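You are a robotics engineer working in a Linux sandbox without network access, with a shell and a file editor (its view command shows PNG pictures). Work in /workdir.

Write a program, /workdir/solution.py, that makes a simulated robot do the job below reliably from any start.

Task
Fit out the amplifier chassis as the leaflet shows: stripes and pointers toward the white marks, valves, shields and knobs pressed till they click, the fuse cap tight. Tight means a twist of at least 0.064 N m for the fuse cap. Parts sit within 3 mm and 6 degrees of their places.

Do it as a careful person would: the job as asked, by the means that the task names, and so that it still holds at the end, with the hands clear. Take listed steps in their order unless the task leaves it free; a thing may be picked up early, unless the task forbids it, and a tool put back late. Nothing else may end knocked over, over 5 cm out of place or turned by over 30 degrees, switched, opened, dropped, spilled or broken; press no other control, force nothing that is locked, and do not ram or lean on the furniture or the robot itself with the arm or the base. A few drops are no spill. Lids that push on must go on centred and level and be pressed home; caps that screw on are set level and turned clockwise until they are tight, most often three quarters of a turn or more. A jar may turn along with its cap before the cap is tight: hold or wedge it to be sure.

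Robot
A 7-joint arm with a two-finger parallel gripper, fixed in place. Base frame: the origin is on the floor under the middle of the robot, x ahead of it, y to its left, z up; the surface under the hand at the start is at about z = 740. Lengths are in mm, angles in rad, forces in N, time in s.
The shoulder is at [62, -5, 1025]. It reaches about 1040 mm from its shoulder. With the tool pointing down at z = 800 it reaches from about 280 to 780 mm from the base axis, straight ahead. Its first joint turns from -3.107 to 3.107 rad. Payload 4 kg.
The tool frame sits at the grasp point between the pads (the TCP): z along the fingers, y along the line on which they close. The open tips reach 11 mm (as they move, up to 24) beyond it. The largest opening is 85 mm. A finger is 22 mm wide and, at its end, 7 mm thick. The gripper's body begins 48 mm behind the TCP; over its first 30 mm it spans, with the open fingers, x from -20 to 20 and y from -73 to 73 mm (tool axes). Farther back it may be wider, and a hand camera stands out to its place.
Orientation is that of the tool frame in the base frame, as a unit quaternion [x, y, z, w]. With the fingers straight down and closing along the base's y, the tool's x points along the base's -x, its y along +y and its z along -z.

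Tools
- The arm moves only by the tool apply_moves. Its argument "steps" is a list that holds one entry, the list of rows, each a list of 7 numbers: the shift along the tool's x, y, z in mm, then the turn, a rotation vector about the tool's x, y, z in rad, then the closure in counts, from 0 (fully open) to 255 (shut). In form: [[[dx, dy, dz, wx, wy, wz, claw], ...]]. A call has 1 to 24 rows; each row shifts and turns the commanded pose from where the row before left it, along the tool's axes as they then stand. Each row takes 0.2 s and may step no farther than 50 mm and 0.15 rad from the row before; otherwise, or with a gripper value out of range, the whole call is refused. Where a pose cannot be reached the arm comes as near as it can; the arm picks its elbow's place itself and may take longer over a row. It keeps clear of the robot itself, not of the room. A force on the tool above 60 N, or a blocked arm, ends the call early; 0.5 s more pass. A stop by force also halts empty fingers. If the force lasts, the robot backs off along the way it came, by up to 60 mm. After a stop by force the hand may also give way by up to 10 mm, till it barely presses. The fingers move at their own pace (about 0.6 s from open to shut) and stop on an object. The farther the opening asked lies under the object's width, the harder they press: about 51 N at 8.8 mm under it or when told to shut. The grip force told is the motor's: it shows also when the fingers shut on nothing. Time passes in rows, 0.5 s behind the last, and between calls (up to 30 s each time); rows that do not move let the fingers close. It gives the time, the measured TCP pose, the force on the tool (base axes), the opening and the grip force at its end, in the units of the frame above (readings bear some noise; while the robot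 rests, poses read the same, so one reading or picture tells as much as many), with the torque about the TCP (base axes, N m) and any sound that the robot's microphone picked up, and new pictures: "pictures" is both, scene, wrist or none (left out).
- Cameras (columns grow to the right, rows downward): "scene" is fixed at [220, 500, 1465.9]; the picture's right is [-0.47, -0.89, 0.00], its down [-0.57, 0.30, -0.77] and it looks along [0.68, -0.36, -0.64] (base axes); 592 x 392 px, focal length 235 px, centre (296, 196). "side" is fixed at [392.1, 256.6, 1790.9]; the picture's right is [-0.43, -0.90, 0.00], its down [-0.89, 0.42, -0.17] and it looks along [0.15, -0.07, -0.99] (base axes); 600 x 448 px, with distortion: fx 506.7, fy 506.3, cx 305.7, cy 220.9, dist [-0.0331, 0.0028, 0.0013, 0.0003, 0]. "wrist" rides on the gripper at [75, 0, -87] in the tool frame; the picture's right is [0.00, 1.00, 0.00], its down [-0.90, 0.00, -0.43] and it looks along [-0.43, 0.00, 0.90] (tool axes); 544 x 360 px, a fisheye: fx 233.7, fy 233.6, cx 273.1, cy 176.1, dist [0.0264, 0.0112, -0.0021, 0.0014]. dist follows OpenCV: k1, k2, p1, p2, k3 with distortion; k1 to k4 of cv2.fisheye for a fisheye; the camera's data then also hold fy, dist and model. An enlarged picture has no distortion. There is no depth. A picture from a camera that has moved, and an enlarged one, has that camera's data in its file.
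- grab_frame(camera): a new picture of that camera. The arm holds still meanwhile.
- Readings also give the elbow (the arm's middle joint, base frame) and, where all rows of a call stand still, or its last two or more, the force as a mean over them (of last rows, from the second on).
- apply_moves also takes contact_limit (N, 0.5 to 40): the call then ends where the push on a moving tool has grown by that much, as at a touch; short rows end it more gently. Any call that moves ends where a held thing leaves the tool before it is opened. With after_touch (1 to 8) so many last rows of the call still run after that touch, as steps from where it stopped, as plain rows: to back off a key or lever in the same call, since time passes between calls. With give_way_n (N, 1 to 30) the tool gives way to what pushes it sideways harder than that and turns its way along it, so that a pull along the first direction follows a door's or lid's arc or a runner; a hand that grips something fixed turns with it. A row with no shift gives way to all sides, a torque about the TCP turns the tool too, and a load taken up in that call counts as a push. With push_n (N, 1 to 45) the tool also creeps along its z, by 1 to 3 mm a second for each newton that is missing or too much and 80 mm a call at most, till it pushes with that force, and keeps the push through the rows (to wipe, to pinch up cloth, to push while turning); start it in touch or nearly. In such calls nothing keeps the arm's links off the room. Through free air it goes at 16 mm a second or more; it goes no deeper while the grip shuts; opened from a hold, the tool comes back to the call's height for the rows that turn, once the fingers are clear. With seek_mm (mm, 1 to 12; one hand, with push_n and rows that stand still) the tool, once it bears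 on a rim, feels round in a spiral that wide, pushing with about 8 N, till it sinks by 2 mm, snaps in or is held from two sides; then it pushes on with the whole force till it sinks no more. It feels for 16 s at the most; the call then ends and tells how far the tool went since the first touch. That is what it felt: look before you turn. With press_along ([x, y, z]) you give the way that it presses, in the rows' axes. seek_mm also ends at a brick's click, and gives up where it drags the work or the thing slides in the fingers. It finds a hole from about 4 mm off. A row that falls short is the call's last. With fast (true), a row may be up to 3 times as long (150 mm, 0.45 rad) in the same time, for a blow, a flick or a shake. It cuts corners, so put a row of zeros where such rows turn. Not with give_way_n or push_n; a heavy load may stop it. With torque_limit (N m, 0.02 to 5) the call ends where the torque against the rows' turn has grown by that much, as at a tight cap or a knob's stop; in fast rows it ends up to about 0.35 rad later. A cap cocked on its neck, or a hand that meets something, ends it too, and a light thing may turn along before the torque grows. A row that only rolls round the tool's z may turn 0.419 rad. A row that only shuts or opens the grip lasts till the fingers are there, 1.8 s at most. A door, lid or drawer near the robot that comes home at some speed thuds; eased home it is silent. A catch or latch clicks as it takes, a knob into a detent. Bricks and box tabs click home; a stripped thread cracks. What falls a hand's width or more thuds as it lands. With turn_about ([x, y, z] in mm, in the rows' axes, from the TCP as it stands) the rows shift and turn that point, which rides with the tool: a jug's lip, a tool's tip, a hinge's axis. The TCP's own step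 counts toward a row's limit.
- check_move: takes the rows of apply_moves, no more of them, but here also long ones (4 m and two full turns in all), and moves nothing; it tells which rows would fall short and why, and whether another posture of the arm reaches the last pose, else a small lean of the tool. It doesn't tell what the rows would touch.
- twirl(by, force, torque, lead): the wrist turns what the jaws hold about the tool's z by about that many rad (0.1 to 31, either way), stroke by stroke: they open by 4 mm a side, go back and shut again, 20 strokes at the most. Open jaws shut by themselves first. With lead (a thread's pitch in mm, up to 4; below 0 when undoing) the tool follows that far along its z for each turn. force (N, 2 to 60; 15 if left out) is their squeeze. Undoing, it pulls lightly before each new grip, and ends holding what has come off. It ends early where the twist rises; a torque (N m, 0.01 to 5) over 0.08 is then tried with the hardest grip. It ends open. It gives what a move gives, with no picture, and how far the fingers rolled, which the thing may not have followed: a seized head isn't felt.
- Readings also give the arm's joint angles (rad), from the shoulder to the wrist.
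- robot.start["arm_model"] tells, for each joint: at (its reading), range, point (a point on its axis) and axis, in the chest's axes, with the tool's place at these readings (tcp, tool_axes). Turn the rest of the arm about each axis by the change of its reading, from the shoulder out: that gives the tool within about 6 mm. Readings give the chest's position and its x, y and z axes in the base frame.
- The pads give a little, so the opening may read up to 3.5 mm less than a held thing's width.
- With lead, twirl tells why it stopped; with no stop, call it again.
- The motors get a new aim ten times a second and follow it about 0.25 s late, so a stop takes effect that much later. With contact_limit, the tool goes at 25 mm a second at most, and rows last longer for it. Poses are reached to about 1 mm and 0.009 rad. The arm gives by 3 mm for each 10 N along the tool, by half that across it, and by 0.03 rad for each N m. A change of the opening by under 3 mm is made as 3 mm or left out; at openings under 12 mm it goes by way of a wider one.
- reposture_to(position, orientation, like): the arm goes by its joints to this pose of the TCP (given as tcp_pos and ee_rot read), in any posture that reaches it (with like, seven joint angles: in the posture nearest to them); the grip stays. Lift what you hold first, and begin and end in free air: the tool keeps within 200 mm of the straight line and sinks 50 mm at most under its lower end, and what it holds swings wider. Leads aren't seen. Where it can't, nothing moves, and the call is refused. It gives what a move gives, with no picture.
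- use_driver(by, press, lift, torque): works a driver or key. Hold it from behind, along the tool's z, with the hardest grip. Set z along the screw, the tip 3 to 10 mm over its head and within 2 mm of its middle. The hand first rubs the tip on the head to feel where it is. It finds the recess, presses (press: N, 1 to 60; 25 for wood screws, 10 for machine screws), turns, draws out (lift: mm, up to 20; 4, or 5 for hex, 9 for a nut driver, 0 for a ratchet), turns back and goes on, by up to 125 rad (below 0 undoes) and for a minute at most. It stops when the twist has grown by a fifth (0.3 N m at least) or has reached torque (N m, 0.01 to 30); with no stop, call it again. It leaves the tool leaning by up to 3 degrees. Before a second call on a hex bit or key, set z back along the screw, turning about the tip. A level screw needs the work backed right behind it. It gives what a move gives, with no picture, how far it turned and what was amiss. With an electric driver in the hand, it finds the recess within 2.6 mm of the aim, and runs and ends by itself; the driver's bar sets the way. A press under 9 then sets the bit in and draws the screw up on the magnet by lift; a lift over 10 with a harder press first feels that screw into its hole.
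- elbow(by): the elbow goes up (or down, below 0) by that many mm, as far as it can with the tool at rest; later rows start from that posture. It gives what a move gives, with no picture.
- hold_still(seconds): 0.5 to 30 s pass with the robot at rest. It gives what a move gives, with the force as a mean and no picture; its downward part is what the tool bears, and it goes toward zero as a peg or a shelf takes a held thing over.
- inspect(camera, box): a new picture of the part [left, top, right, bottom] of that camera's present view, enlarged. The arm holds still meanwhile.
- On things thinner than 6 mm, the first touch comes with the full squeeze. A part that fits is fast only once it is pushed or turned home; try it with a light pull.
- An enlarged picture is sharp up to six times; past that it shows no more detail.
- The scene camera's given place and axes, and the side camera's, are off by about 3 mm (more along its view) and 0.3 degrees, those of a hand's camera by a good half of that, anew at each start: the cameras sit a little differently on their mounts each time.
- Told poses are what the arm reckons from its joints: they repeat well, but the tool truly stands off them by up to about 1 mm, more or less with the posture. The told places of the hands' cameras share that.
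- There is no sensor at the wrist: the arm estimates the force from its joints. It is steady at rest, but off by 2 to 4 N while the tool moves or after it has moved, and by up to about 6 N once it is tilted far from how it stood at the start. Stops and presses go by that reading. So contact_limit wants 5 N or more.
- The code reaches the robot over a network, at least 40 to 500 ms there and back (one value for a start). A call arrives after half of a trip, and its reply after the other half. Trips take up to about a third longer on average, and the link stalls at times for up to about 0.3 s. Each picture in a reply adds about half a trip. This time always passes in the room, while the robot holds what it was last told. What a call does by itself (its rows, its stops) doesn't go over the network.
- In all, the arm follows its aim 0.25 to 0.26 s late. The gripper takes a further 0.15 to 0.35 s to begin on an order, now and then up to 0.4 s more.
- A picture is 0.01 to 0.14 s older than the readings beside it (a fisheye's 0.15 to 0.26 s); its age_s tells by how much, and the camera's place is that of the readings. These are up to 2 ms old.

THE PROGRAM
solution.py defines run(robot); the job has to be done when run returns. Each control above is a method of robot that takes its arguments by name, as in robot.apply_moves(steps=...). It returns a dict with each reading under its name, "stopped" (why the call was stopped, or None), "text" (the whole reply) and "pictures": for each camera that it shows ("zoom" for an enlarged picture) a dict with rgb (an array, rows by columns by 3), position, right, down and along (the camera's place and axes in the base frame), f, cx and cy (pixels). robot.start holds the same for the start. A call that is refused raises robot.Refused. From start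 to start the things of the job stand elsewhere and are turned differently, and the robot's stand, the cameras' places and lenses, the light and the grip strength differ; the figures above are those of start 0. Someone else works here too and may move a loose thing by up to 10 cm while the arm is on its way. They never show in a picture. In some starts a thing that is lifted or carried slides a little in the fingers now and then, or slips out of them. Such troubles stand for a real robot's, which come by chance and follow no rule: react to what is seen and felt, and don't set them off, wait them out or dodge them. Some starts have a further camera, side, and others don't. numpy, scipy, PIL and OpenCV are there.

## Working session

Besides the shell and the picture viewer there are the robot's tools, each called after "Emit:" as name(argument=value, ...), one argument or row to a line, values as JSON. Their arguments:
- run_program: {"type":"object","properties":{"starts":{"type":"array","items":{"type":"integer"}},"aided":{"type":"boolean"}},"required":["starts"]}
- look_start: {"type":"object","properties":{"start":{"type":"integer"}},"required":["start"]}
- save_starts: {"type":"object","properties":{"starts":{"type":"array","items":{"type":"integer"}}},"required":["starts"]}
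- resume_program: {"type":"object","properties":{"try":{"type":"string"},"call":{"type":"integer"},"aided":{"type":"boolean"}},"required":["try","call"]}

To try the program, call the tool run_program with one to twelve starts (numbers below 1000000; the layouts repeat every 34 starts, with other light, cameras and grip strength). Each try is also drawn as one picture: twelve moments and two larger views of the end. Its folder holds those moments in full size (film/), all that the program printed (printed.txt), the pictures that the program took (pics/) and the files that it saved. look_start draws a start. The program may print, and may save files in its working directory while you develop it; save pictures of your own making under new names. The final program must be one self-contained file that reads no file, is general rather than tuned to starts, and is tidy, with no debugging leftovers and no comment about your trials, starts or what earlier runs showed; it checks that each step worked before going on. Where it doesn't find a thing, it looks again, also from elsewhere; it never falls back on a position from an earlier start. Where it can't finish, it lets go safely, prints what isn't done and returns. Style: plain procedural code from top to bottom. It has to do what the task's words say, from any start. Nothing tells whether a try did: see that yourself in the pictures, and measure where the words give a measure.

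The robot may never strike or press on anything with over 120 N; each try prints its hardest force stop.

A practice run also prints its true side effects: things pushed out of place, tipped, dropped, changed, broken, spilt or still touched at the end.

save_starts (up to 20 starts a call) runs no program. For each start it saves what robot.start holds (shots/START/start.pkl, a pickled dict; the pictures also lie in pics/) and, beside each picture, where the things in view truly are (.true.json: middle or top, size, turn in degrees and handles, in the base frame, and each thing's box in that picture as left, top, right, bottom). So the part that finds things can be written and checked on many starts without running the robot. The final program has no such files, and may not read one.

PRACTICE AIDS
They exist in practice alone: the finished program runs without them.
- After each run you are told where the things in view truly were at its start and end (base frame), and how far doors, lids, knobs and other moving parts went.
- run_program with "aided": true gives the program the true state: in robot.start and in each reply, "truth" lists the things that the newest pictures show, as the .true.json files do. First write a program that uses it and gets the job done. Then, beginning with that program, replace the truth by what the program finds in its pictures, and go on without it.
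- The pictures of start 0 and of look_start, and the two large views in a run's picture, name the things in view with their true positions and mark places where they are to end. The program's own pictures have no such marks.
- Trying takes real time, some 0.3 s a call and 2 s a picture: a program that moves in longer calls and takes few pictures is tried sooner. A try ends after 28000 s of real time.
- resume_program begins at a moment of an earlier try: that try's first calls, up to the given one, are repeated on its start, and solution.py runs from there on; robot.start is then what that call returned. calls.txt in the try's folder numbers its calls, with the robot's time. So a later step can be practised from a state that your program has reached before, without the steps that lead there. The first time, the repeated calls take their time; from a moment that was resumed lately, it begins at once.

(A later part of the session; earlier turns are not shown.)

View /workdir/tmp/sheet0.png

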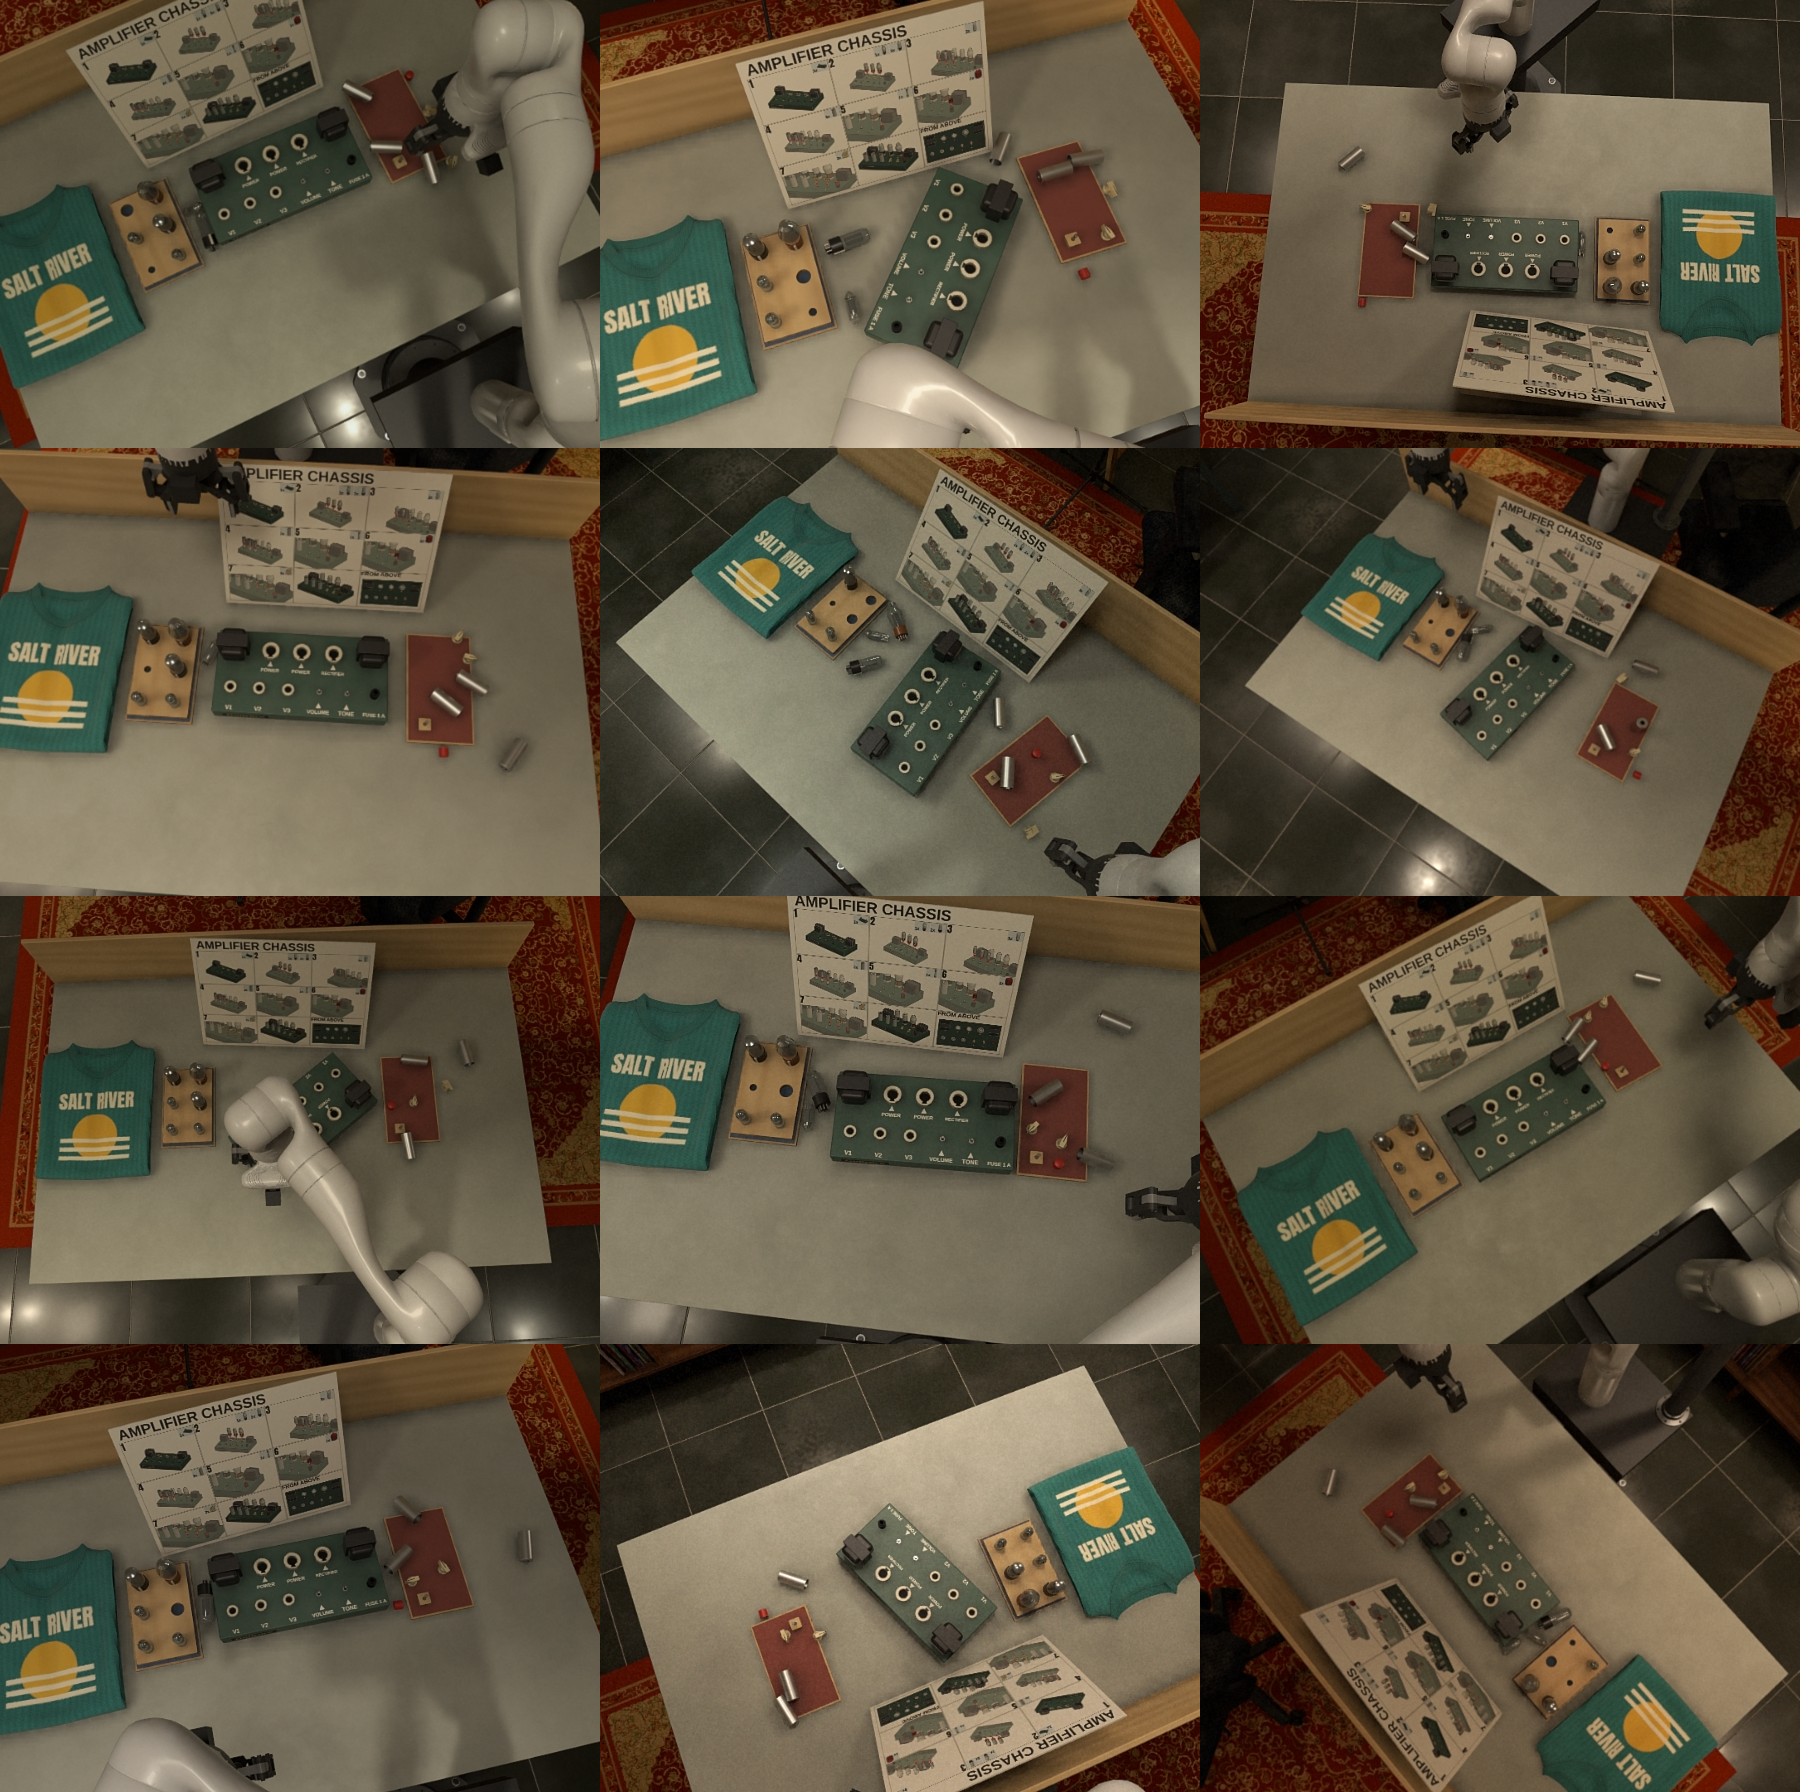

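View /workdir/tmp/sheet1.png

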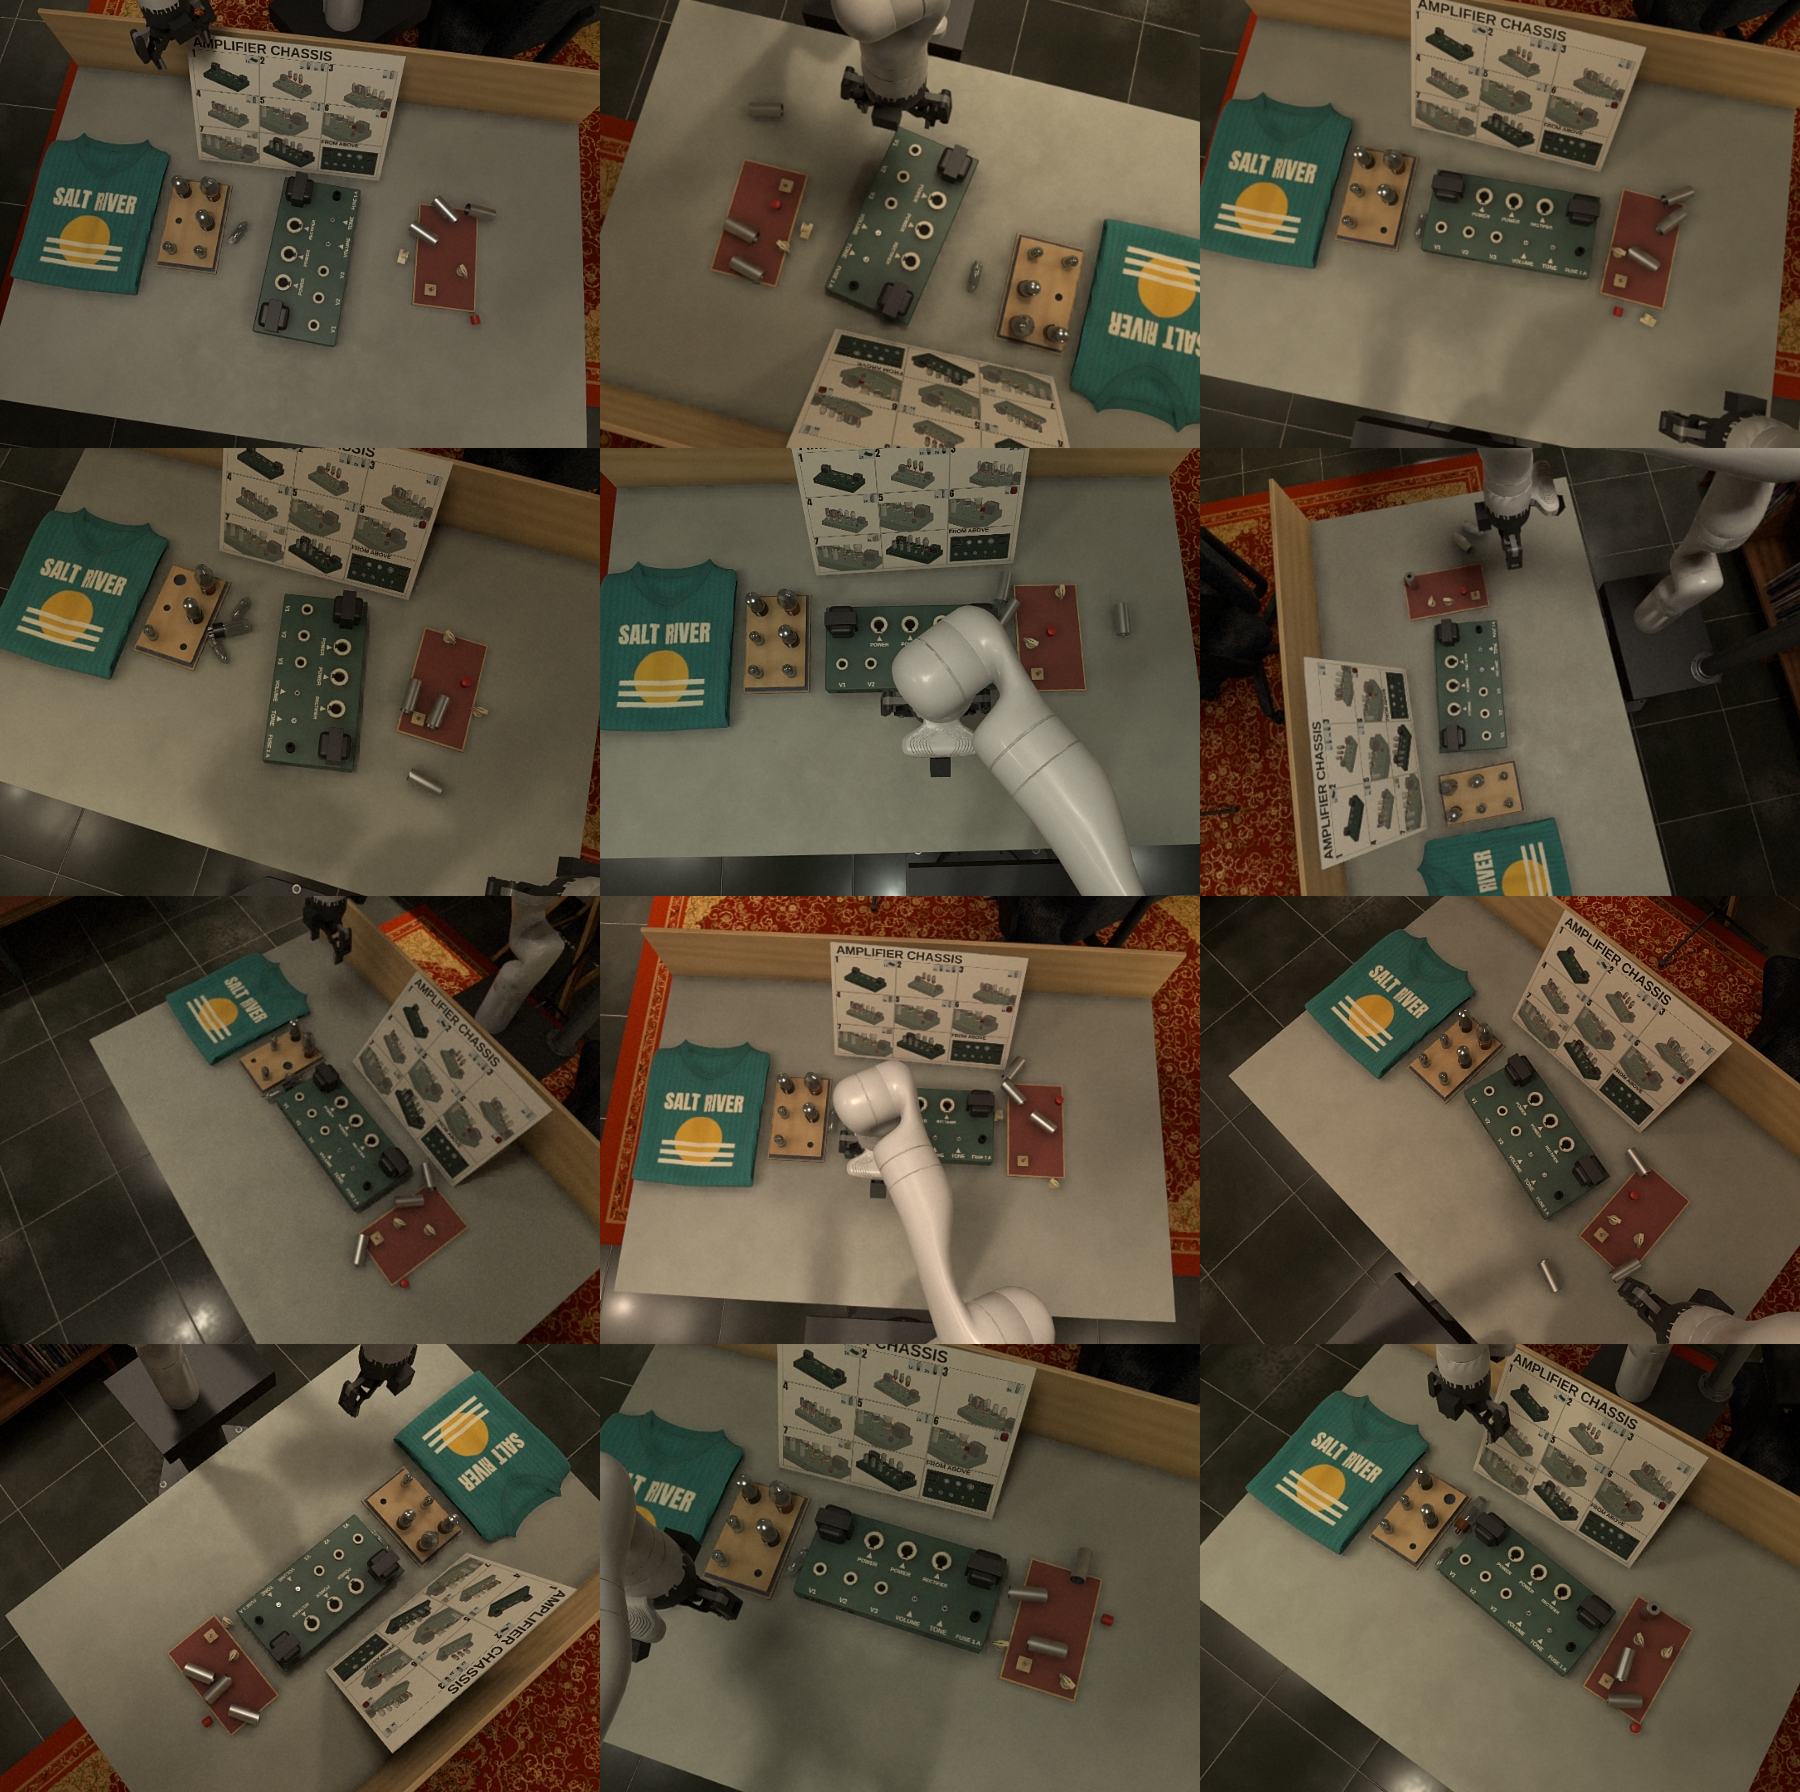

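View /workdir/tmp/sheet2.png

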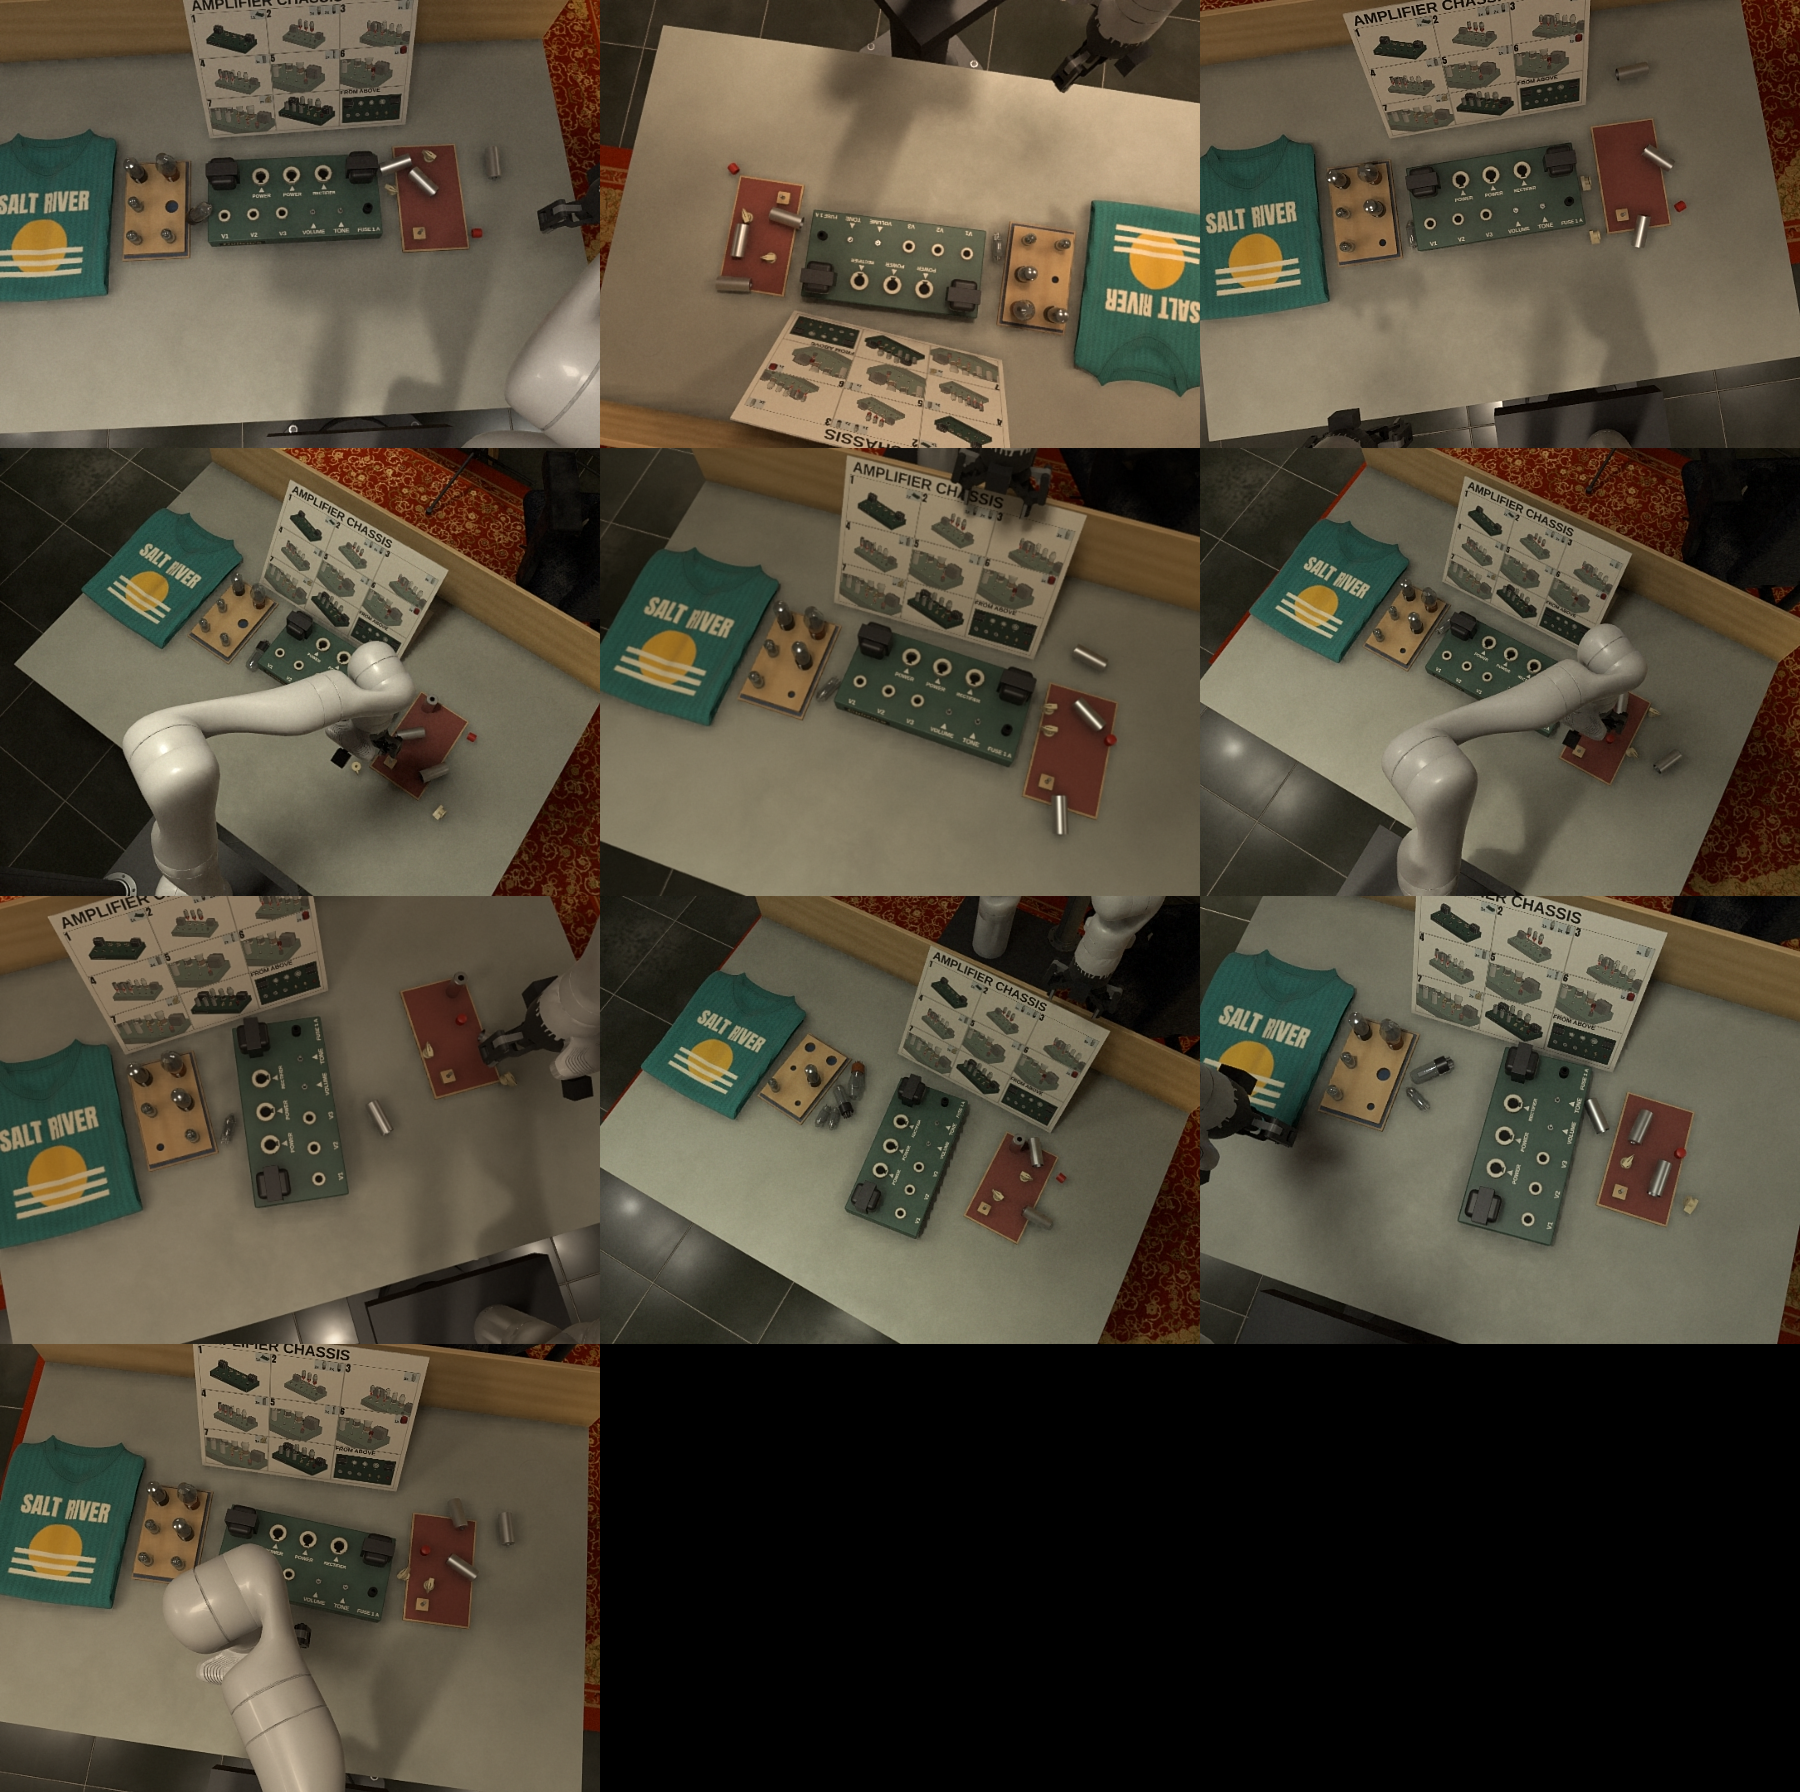

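```bash
cd /workdir; cat > lib0.py <<'EOF'
import numpy as np, cv2, pickle
from scipy.spatial.transform import Rotation as Rot
class S: pass
st=S()
def note(r):
    st.r=r; st.p=np.array(r['tcp_pos'],float); st.R=Rot.from_quat(r['ee_rot']).as_matrix(); return r
def init(robot):
    st.robot=robot; note(robot.start); st.claw=0
def down(yaw,tilt=0):
    # yaw: direction (deg) in which the camera looks horizontally (-tool x)
    return Rot.from_euler('z',yaw,degrees=True).as_matrix()@Rot.from_euler('y',-tilt,degrees=True).as_matrix()@np.diag([-1.,1,-1])
def rows_to(p0,R0,p,R,claw,step=45,turn=0.14):
    rv=Rot.from_matrix(R0.T@R).as_rotvec(); d=np.array(p,float)-p0
    n=max(1,int(np.ceil(max(np.linalg.norm(d)/step,np.linalg.norm(rv)/turn))))
    rows=[];Rc=R0
    for i in range(n):
        rows.append([*map(float,Rc.T@d/n),*map(float,rv/n),claw]); Rc=Rc@Rot.from_rotvec(rv/n).as_matrix()
    return rows
def go(p,R=None,claw=None,step=45,turn=0.14,**kw):
    if claw is not None: st.claw=claw
    R=st.R if R is None else R
    rows=rows_to(st.p,st.R,p,R,st.claw,step,turn)
    for i in range(0,len(rows),24):
        r=note(st.robot.apply_moves(steps=[rows[i:i+24]],**kw))
        if r['stopped']: print('stopped',r['stopped']); break
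    return r
def project(pic,P):
    d=np.atleast_2d(P)-pic['position']
    x,y,z=d@pic['right'],d@pic['down'],d@pic['along']
    m=pic.get('model'); fy=pic.get('fy',pic['f'])
    if m=='fisheye':
        r=np.hypot(x,y)+1e-9; t=np.arctan2(r,z); k=pic['dist']
        td=t*(1+k[0]*t**2+k[1]*t**4+k[2]*t**6+k[3]*t**8); u,v=x/r*td,y/r*td
    else:
        u,v=x/z,y/z
        if m=='radial':
            k=pic['dist']; r2=u*u+v*v; g=1+k[0]*r2+k[1]*r2**2+k[4]*r2**3
            u,v=u*g+2*k[2]*u*v+k[3]*(r2+2*u*u),v*g+k[2]*(r2+2*v*v)+2*k[3]*u*v
    return np.stack([pic['cx']+pic['f']*u,pic['cy']+fy*v],-1)
def zoom(cam,pic,P,w,h=None):
    u,v=project(pic,P)[0]; h=h or w*2/3
    r=st.robot.inspect(camera=cam,box=[int(u-w/2),int(v-h/2),int(u+w/2),int(v+h/2)])
    return r
EOF
cat > body.py <<'EOF'
def run(robot):
    init(robot)
    print(robot.start.get('truth'))
    go([600,100,1100],down(0,40))
    go([640,170,1000],down(0,60))
    r=robot.grab_frame(camera='wrist'); print(r['text'])
    pic=r['pictures']['wrist']
    r=robot.inspect(camera='wrist',box=[100,20,444,300]); print(r['text']); print({k:(v if k!='rgb' else v.shape) for k,v in r['pictures']['zoom'].items()})
    for y in (320,190,60):
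        for z in (930,860,790):
            x=830+(z-740)*0.55
            r=zoom('wrist',pic,[x,y,z],130)
    print({k:(v if k!='rgb' else v.shape) for k,v in r['pictures']['zoom'].items()})
EOF
cat lib0.py body.py > solution.py
```

```text
(no output)
```

Emit:
run_program(
  starts=[0],
  aided=true,
)

```text
start 0: the program ran to its end; ended at 12 s after 13 calls; force stops 0; side effects: none; picture: runs/004_start0/film.png
truly, at the start (base frame, mm): amplifier chassis middle [658.0, 188.0, 789.0], turned -92.0 degrees; power valve middle [660.0, 442.0, 793.0], turned -90.0 degrees; power valve middle [617.0, 375.0, 755.0], turned -94.0 degrees; rectifier valve middle [728.0, 442.0, 800.0], turned -90.0 degrees; preamp valve middle [660.0, 508.0, 783.0], turned -90.0 degrees; valve shield middle [621.0, -39.0, 761.0], turned 109.0 degrees; preamp valve middle [670.0, 382.0, 764.0], turned -110.0 degrees; valve shield middle [540.0, -104.0, 760.0], turned 180.0 degrees; preamp valve middle [592.0, 442.0, 783.0], turned -90.0 degrees; valve shield middle [757.0, -40.0, 761.0], turned 18.0 degrees; pointer knob middle [531.0, -153.0, 752.0], turned -123.0 degrees; pointer knob middle [654.0, -165.0, 752.0], turned -23.0 degrees; fuse cap middle [747.0, -162.0, 749.0], turned 66.0 degrees; shield board middle [660.0, -85.0, 749.0], turned -90.0 degrees
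truly, at the end (base frame, mm): amplifier chassis middle [658.0, 188.0, 789.0], turned -92.0 degrees; power valve middle [660.0, 442.0, 793.0], turned -90.0 degrees; power valve middle [617.0, 375.0, 755.0], turned -94.0 degrees; rectifier valve middle [728.0, 442.0, 800.0], turned -90.0 degrees; preamp valve middle [660.0, 508.0, 783.0], turned -90.0 degrees; valve shield middle [621.0, -39.0, 761.0], turned 109.0 degrees; preamp valve middle [670.0, 382.0, 764.0], turned -110.0 degrees; valve shield middle [540.0, -104.0, 760.0], turned 180.0 degrees; preamp valve middle [592.0, 442.0, 783.0], turned -90.0 degrees; valve shield middle [757.0, -40.0, 761.0], turned 18.0 degrees; pointer knob middle [531.0, -153.0, 752.0], turned -123.0 degrees; pointer knob middle [654.0, -165.0, 752.0], turned -23.0 degrees; fuse cap middle [747.0, -162.0, 749.0], turned 66.0 degrees; amplifier leaflet middle [898.0, 229.0, 873.0], turned -89.0 degrees; shield board middle [660.0, -85.0, 749.0], turned -90.0 degrees; valve rack middle [660.0, 475.0, 750.0], turned -90.0 degrees
.0], 'size': [340.0, 170.0, 98.0], 'yaw': -92.0, 'tilt': 0, 'foot_top_z': [740.0, 838.0]}, {'name': 'power valve', 'centre': [660.0, 442.0, 793.0], 'size': [32.0, 32.0, 88.0], 'yaw': -90.0, 'tilt': 0, 'foot_top_z': [749.0, 837.0]}, {'name': 'power valve', 'centre': [617.0, 375.0, 755.0], 'size': [32.0, 32.0, 88.0], 'yaw': -94.0, 'tilt': 91, 'foot_top_z': [735.0, 776.0]}, {'name': 'rectifier valve', 'centre': [728.0, 442.0, 800.0], 'size': [39.0, 37.0, 103.0], 'yaw': -90.0, 'tilt': 0, 'foot_top_z': [749.0, 852.0]}, {'name': 'preamp valve', 'centre': [660.0, 508.0, 783.0], 'size': [21.0, 21.0, 61.0], 'yaw': -90.0, 'tilt': 0, 'foot_top_z': [753.0, 814.0]}, {'name': 'valve shield', 'centre': [621.0, -39.0, 761.0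], 'size': [27.0, 27.0, 65.0], 'yaw': 109.0, 'tilt': 90, 'foot_top_z': [748.0, 775.0]}, {'name': 'preamp valve', 'centre': [670.0, 382.0, 764.0], 'size': [21.0, 21.0, 61.0], 'yaw': -110.0, 'tilt': 48, 'foot_top_z': [735.0, 793.0]}, {'name': 'valve shield', 'centre': [540.0, -104.0, 760.0], 'size': [27.0, 27.0, 65.0], 'yaw': 180.0, 'tilt': 78, 'foot_top_z': [740.0, 780.0]}, {'name': 'preamp valve', 'centre': [592.0, 442.0, 783.0], 'size': [21.0, 21.0, 61.0], 'yaw': -90.0, 'tilt': 0, 'foot_top_z': [753.0, 814.0]}, {'name': 'valve shield', 'centre': [757.0, -40.0, 761.0], 'size': [27.0, 27.0, 65.0], 'yaw': 18.0, 'tilt': 90, 'foot_top_z': [748.0, 775.0]}, {'name': 'pointer knob', 'centre': [531.0, -153.0, 752.0], 'size': [19.0, 31.0, 20.0], 'yaw': -123.0, 'tilt': 24, 'foot_top_z': [736.0, 768.0]}, {'name': 'pointer knob', 'centre': [654.0, -165.0, 752.0], 'size': [19.0, 31.0, 20.0], 'yaw': -23.0, 'tilt': 35, 'foot_top_z': [734.0, 771.0]}, {'name': 'fuse cap', 'centre': [747.0, -162.0, 749.0], 'size': [19.0, 19.0, 18.0], 'yaw': 66.0, 'tilt': 0, 'foot_top_z': [740.0, 758.0]}, {'name': 'shield board', 'centre': [660.0, -85.0, 749.0], 'size': [135.0, 230.0, 18.0], 'yaw': -90.0, 'tilt': 0, 'foot_top_z': [740.0, 758.0]}]
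taken
1.10 times; it has an f, cx and cy of its own
{'position': array([526.2, 172.4, 978.2]), 'right': array([ 0.0022,  1.    , -0.0012]), 'down': array([0.0772, 0.001 , 0.997 ]), 'along': array([ 0.997 , -0.0023, -0.0772]), 'f': 256.1, 'cx': 274.4, 'cy': 304.2, 'age_s': 0.225, 'rgb': (544, 544, 3)}
{'position': array([526.2, 172.4, 978.1]), 'right': array([ 0.0023,  1.    , -0.0013]), 'down': array([0.0772, 0.0011, 0.997 ]), 'along': array([ 0.997 , -0.0024, -0.0772]), 'f': 758.0, 'cx': 557.5, 'cy': 666.0, 'age_s': 0.241, 'rgb': (544, 544, 3)}
```

```bash
cd /workdir; ls runs/004_start0 runs/004_start0/pics; cat runs/004_start0/calls.txt; cat > sheet.py <<'EOF'
import sys,glob
from PIL import Image, ImageDraw
out=sys.argv[1]; cols=int(sys.argv[2]); sc=float(sys.argv[3]); fs=sys.argv[4:]
ims=[Image.open(f).convert('RGB') for f in fs]
w=int(max(i.width for i in ims)*sc); h=int(max(i.height for i in ims)*sc)
W=Image.new('RGB',(w*cols,h*((len(ims)+cols-1)//cols)))
for k,(im,f) in enumerate(zip(ims,fs)):
    im=im.resize((int(im.width*sc),int(im.height*sc)),Image.LANCZOS)
    ImageDraw.Draw(im).text((3,3),f.split('/')[-1][:-4],fill=(255,255,0))
    W.paste(im,((k%cols)*w,(k//cols)*h))
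W.save(out)
EOF
python3 sheet.py tmp/a.png 4 0.8 runs/004_start0/pics/*zoom.png runs/004_start0/pics/003_wrist.png
```

```text
runs/004_start0:
calls.txt
film
film.png
pics
printed.txt
solution.py

runs/004_start0/pics:
000_scene.json
000_scene.png
000_side.json
000_side.png
000_wrist.json
000_wrist.png
003_wrist.json
003_wrist.png
004_zoom.json
004_zoom.png
006_zoom.json
006_zoom.png
007_zoom.json
007_zoom.png
008_zoom.json
008_zoom.png
009_zoom.json
009_zoom.png
010_zoom.json
010_zoom.png
011_zoom.json
011_zoom.png
012_zoom.json
012_zoom.png
013_zoom.json
013_zoom.png
015_zoom.json
015_zoom.png
1 2.0 s apply_moves
2 4.4 s apply_moves
3 4.9 s grab_frame
4 5.5 s inspect
5 6.2 s inspect
6 6.8 s inspect
7 7.7 s inspect
8 8.4 s inspect
9 9.1 s inspect
10 9.8 s inspect
11 10.4 s inspect
12 11.1 s inspect
13 11.9 s inspect
```

View /workdir/tmp/a.png

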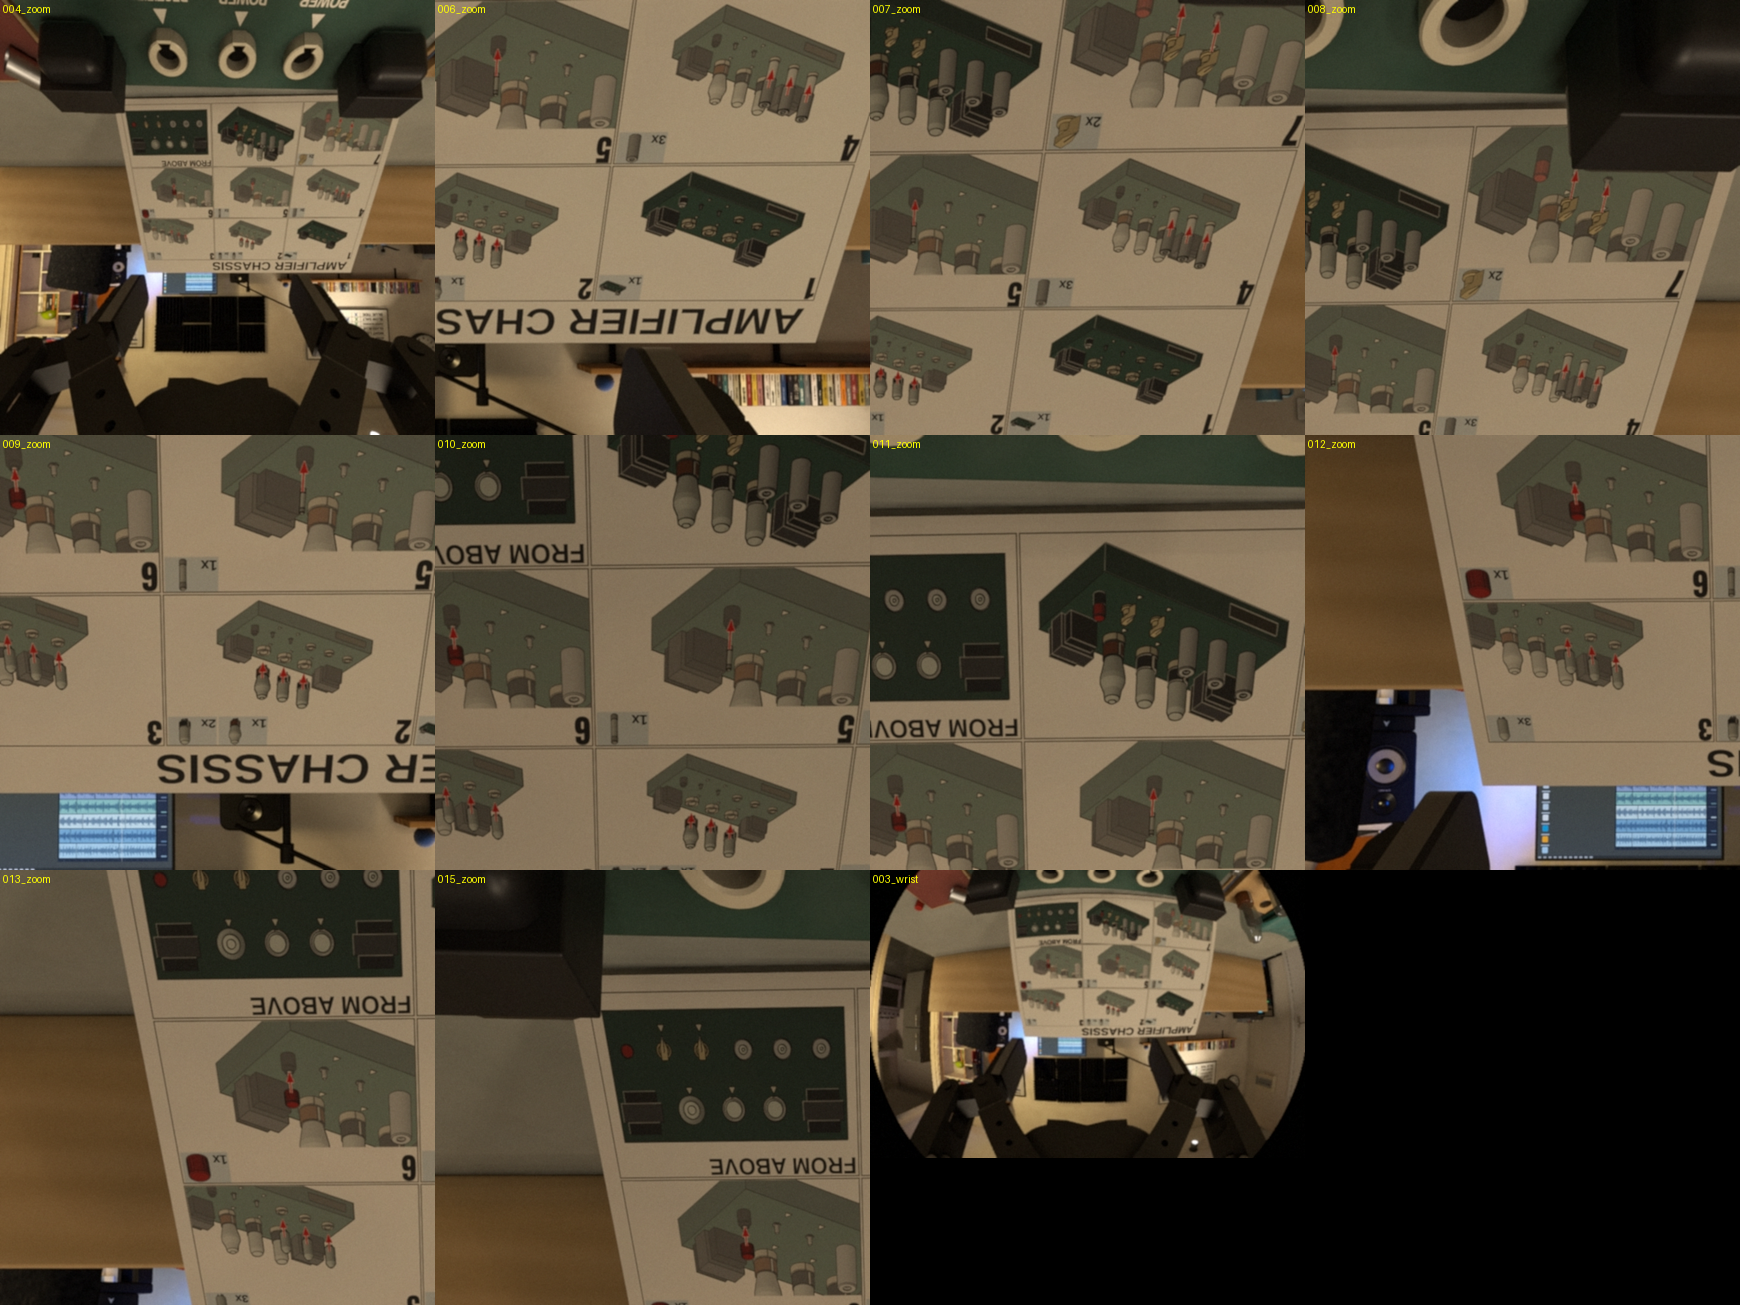

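```bash
cd /workdir; cat >> lib0.py <<'EOF'
CAM=np.array([75.,0,-87])
def cam_to(c,yaw,tilt=0):
    R=down(yaw,tilt); return go(np.array(c,float)-R@CAM,R)
def campic():
    R=st.R; s=st.robot.start; R0=Rot.from_quat(s['ee_rot']).as_matrix(); w=s['pictures']['wrist']
    pic=dict(w); T=R@R0.T
    pic['position']=st.p+T@(w['position']-np.array(s['tcp_pos']))
    for k in('right','down','along'): pic[k]=T@w[k]
    return pic
def zm(P,size):
    pic=campic(); d=np.linalg.norm(np.array(P)-pic['position']); w=size/d*pic['f']
    return zoom('wrist',pic,P,w,w)
EOF
cat > body.py <<'EOF'
def run(robot):
    init(robot)
    go([450,-100,1050],down(0))
    cam_to([480,205,1050],0)
    zm([552,205,780],380)
    for x in (480,560,640):
        cam_to([x-20,220,980],0,-15)
        zm([x,235,780],110); zm([x,165,780],110)
    cam_to([520,400,1000],0)
    for P,s in (([543,390,755],110),([618,422,750],90),([677,406,758],120),([678,558,793],110),([542,492,783],90),([610,520,760],250)):
        zm(P,s)
    cam_to([520,-70,960],0)
    for P,s in (([497,-123,748],50),([623,-99,758],50),([634,-35,757],50),([560,-12,761],90),([530,0,760],80),([601,-45,749],260)):
        zm(P,s)
EOF
cat lib0.py body.py > solution.py
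```

```text
(no output)
```

Emit:
run_program(
  starts=[4],
)

```text
start 4: the program crashed; ended at 5 s after 3 calls; force stops 0; side effects: none; picture: runs/005_start4/film.png
truly, at the start (base frame, mm): amplifier chassis middle [552.0, 205.0, 789.0], turned 5.0 degrees; power valve middle [543.0, 390.0, 755.0], turned 65.0 degrees; power valve middle [678.0, 558.0, 793.0], turned -90.0 degrees; rectifier valve middle [677.0, 406.0, 758.0], turned 151.0 degrees; preamp valve middle [618.0, 422.0, 750.0], turned -153.0 degrees; valve shield middle [656.0, 80.0, 754.0], turned 129.0 degrees; preamp valve middle [542.0, 558.0, 783.0], turned -90.0 degrees; valve shield middle [702.0, -102.0, 761.0], turned -4.0 degrees; preamp valve middle [542.0, 492.0, 783.0], turned -90.0 degrees; valve shield middle [560.0, -12.0, 761.0], turned 18.0 degrees; pointer knob middle [623.0, -99.0, 758.0], turned 47.0 degrees; pointer knob middle [497.0, -123.0, 748.0], turned -111.0 degrees; fuse cap middle [634.0, -35.0, 757.0], turned -139.0 degrees; shield board middle [601.0, -45.0, 749.0], turned -103.0 degrees
truly, at the end (base frame, mm): amplifier chassis middle [552.0, 205.0, 789.0], turned 5.0 degrees; cartridge fuse middle [530.0, 5.0, 764.0], turned -103.0 degrees; power valve middle [543.0, 390.0, 755.0], turned 65.0 degrees; power valve middle [678.0, 558.0, 793.0], turned -90.0 degrees; rectifier valve middle [677.0, 406.0, 758.0], turned 151.0 degrees; preamp valve middle [618.0, 422.0, 750.0], turned -153.0 degrees; valve shield middle [656.0, 80.0, 754.0], turned 129.0 degrees; preamp valve middle [542.0, 558.0, 783.0], turned -90.0 degrees; valve shield middle [702.0, -102.0, 761.0], turned -4.0 degrees; preamp valve middle [542.0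, 492.0, 783.0], turned -90.0 degrees; valve shield middle [560.0, -12.0, 761.0], turned 18.0 degrees; pointer knob middle [623.0, -99.0, 758.0], turned 47.0 degrees; pointer knob middle [497.0, -123.0, 748.0], turned -111.0 degrees; fuse cap middle [634.0, -35.0, 757.0], turned -139.0 degrees; shield board middle [601.0, -45.0, 749.0], turned -103.0 degrees; amplifier leaflet middle [862.0, 281.0, 873.0], turned -91.0 degrees
Traceback (most recent call last):
  File "solution.py", line 60, in run
    zm([552,205,780],380)
    ~~^^^^^^^^^^^^^^^^^^^
  File "solution.py", line 55, in zm
    return zoom('wrist',pic,P,w,w)
  File "solution.py", line 42, in zoom
    r=st.robot.inspect(camera=cam,box=[int(u-w/2),int(v-h/2),int(u+w/2),int(v+h/2)])
Refused: -24 is not a number from 0 to 360
```

```bash
cd /workdir; python3 - <<'EOF'
s=open('lib0.py').read()
s=s.replace("""    r=st.robot.inspect(camera=cam,box=[int(u-w/2),int(v-h/2),int(u+w/2),int(v+h/2)])""","""    H,W=pic['rgb'].shape[:2]
    r=st.robot.inspect(camera=cam,box=[max(0,int(u-w/2)),max(0,int(v-h/2)),min(W,int(u+w/2)),min(H,int(v+h/2))])""")
open('lib0.py','w').write(s)
EOF
cat lib0.py body.py > solution.py
```

```text
(no output)
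```

Emit:
run_program(
  starts=[4],
)

```text
start 4: the program ran to its end; ended at 16 s after 26 calls; force stops 0; side effects: none; picture: runs/006_start4/film.png
truly, at the start (base frame, mm): amplifier chassis middle [552.0, 205.0, 789.0], turned 5.0 degrees; power valve middle [543.0, 390.0, 755.0], turned 65.0 degrees; power valve middle [678.0, 558.0, 793.0], turned -90.0 degrees; rectifier valve middle [677.0, 406.0, 758.0], turned 151.0 degrees; preamp valve middle [618.0, 422.0, 750.0], turned -153.0 degrees; valve shield middle [656.0, 80.0, 754.0], turned 129.0 degrees; preamp valve middle [542.0, 558.0, 783.0], turned -90.0 degrees; valve shield middle [702.0, -102.0, 761.0], turned -4.0 degrees; preamp valve middle [542.0, 492.0, 783.0], turned -90.0 degrees; valve shield middle [560.0, -12.0, 761.0], turned 18.0 degrees; pointer knob middle [623.0, -99.0, 758.0], turned 47.0 degrees; pointer knob middle [497.0, -123.0, 748.0], turned -111.0 degrees; fuse cap middle [634.0, -35.0, 757.0], turned -139.0 degrees; shield board middle [601.0, -45.0, 749.0], turned -103.0 degrees
truly, at the end (base frame, mm): amplifier chassis middle [552.0, 205.0, 789.0], turned 5.0 degrees; cartridge fuse middle [530.0, 5.0, 764.0], turned -103.0 degrees; power valve middle [543.0, 390.0, 755.0], turned 65.0 degrees; power valve middle [678.0, 558.0, 793.0], turned -90.0 degrees; rectifier valve middle [677.0, 406.0, 758.0], turned 151.0 degrees; preamp valve middle [618.0, 422.0, 750.0], turned -153.0 degrees; valve shield middle [656.0, 80.0, 754.0], turned 129.0 degrees; preamp valve middle [542.0, 558.0, 783.0], turned -90.0 degrees; valve shield middle [702.0, -102.0, 761.0], turned -4.0 degrees; preamp valve middle [542.0, 492.0, 783.0],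 turned -90.0 degrees; valve shield middle [560.0, -12.0, 761.0], turned 18.0 degrees; pointer knob middle [623.0, -99.0, 758.0], turned 47.0 degrees; pointer knob middle [497.0, -123.0, 748.0], turned -111.0 degrees; fuse cap middle [634.0, -35.0, 757.0], turned -139.0 degrees; shield board middle [601.0, -45.0, 749.0], turned -103.0 degrees; amplifier leaflet middle [862.0, 281.0, 873.0], turned -91.0 degrees
```

```bash
cd /workdir; F=(runs/006_start4/pics/*zoom.png); python3 sheet.py tmp/a.png 4 0.85 "${F[@]:0:7}"; python3 sheet.py tmp/b.png 4 0.85 "${F[@]:7:12}"
```

```text
(no output)
```

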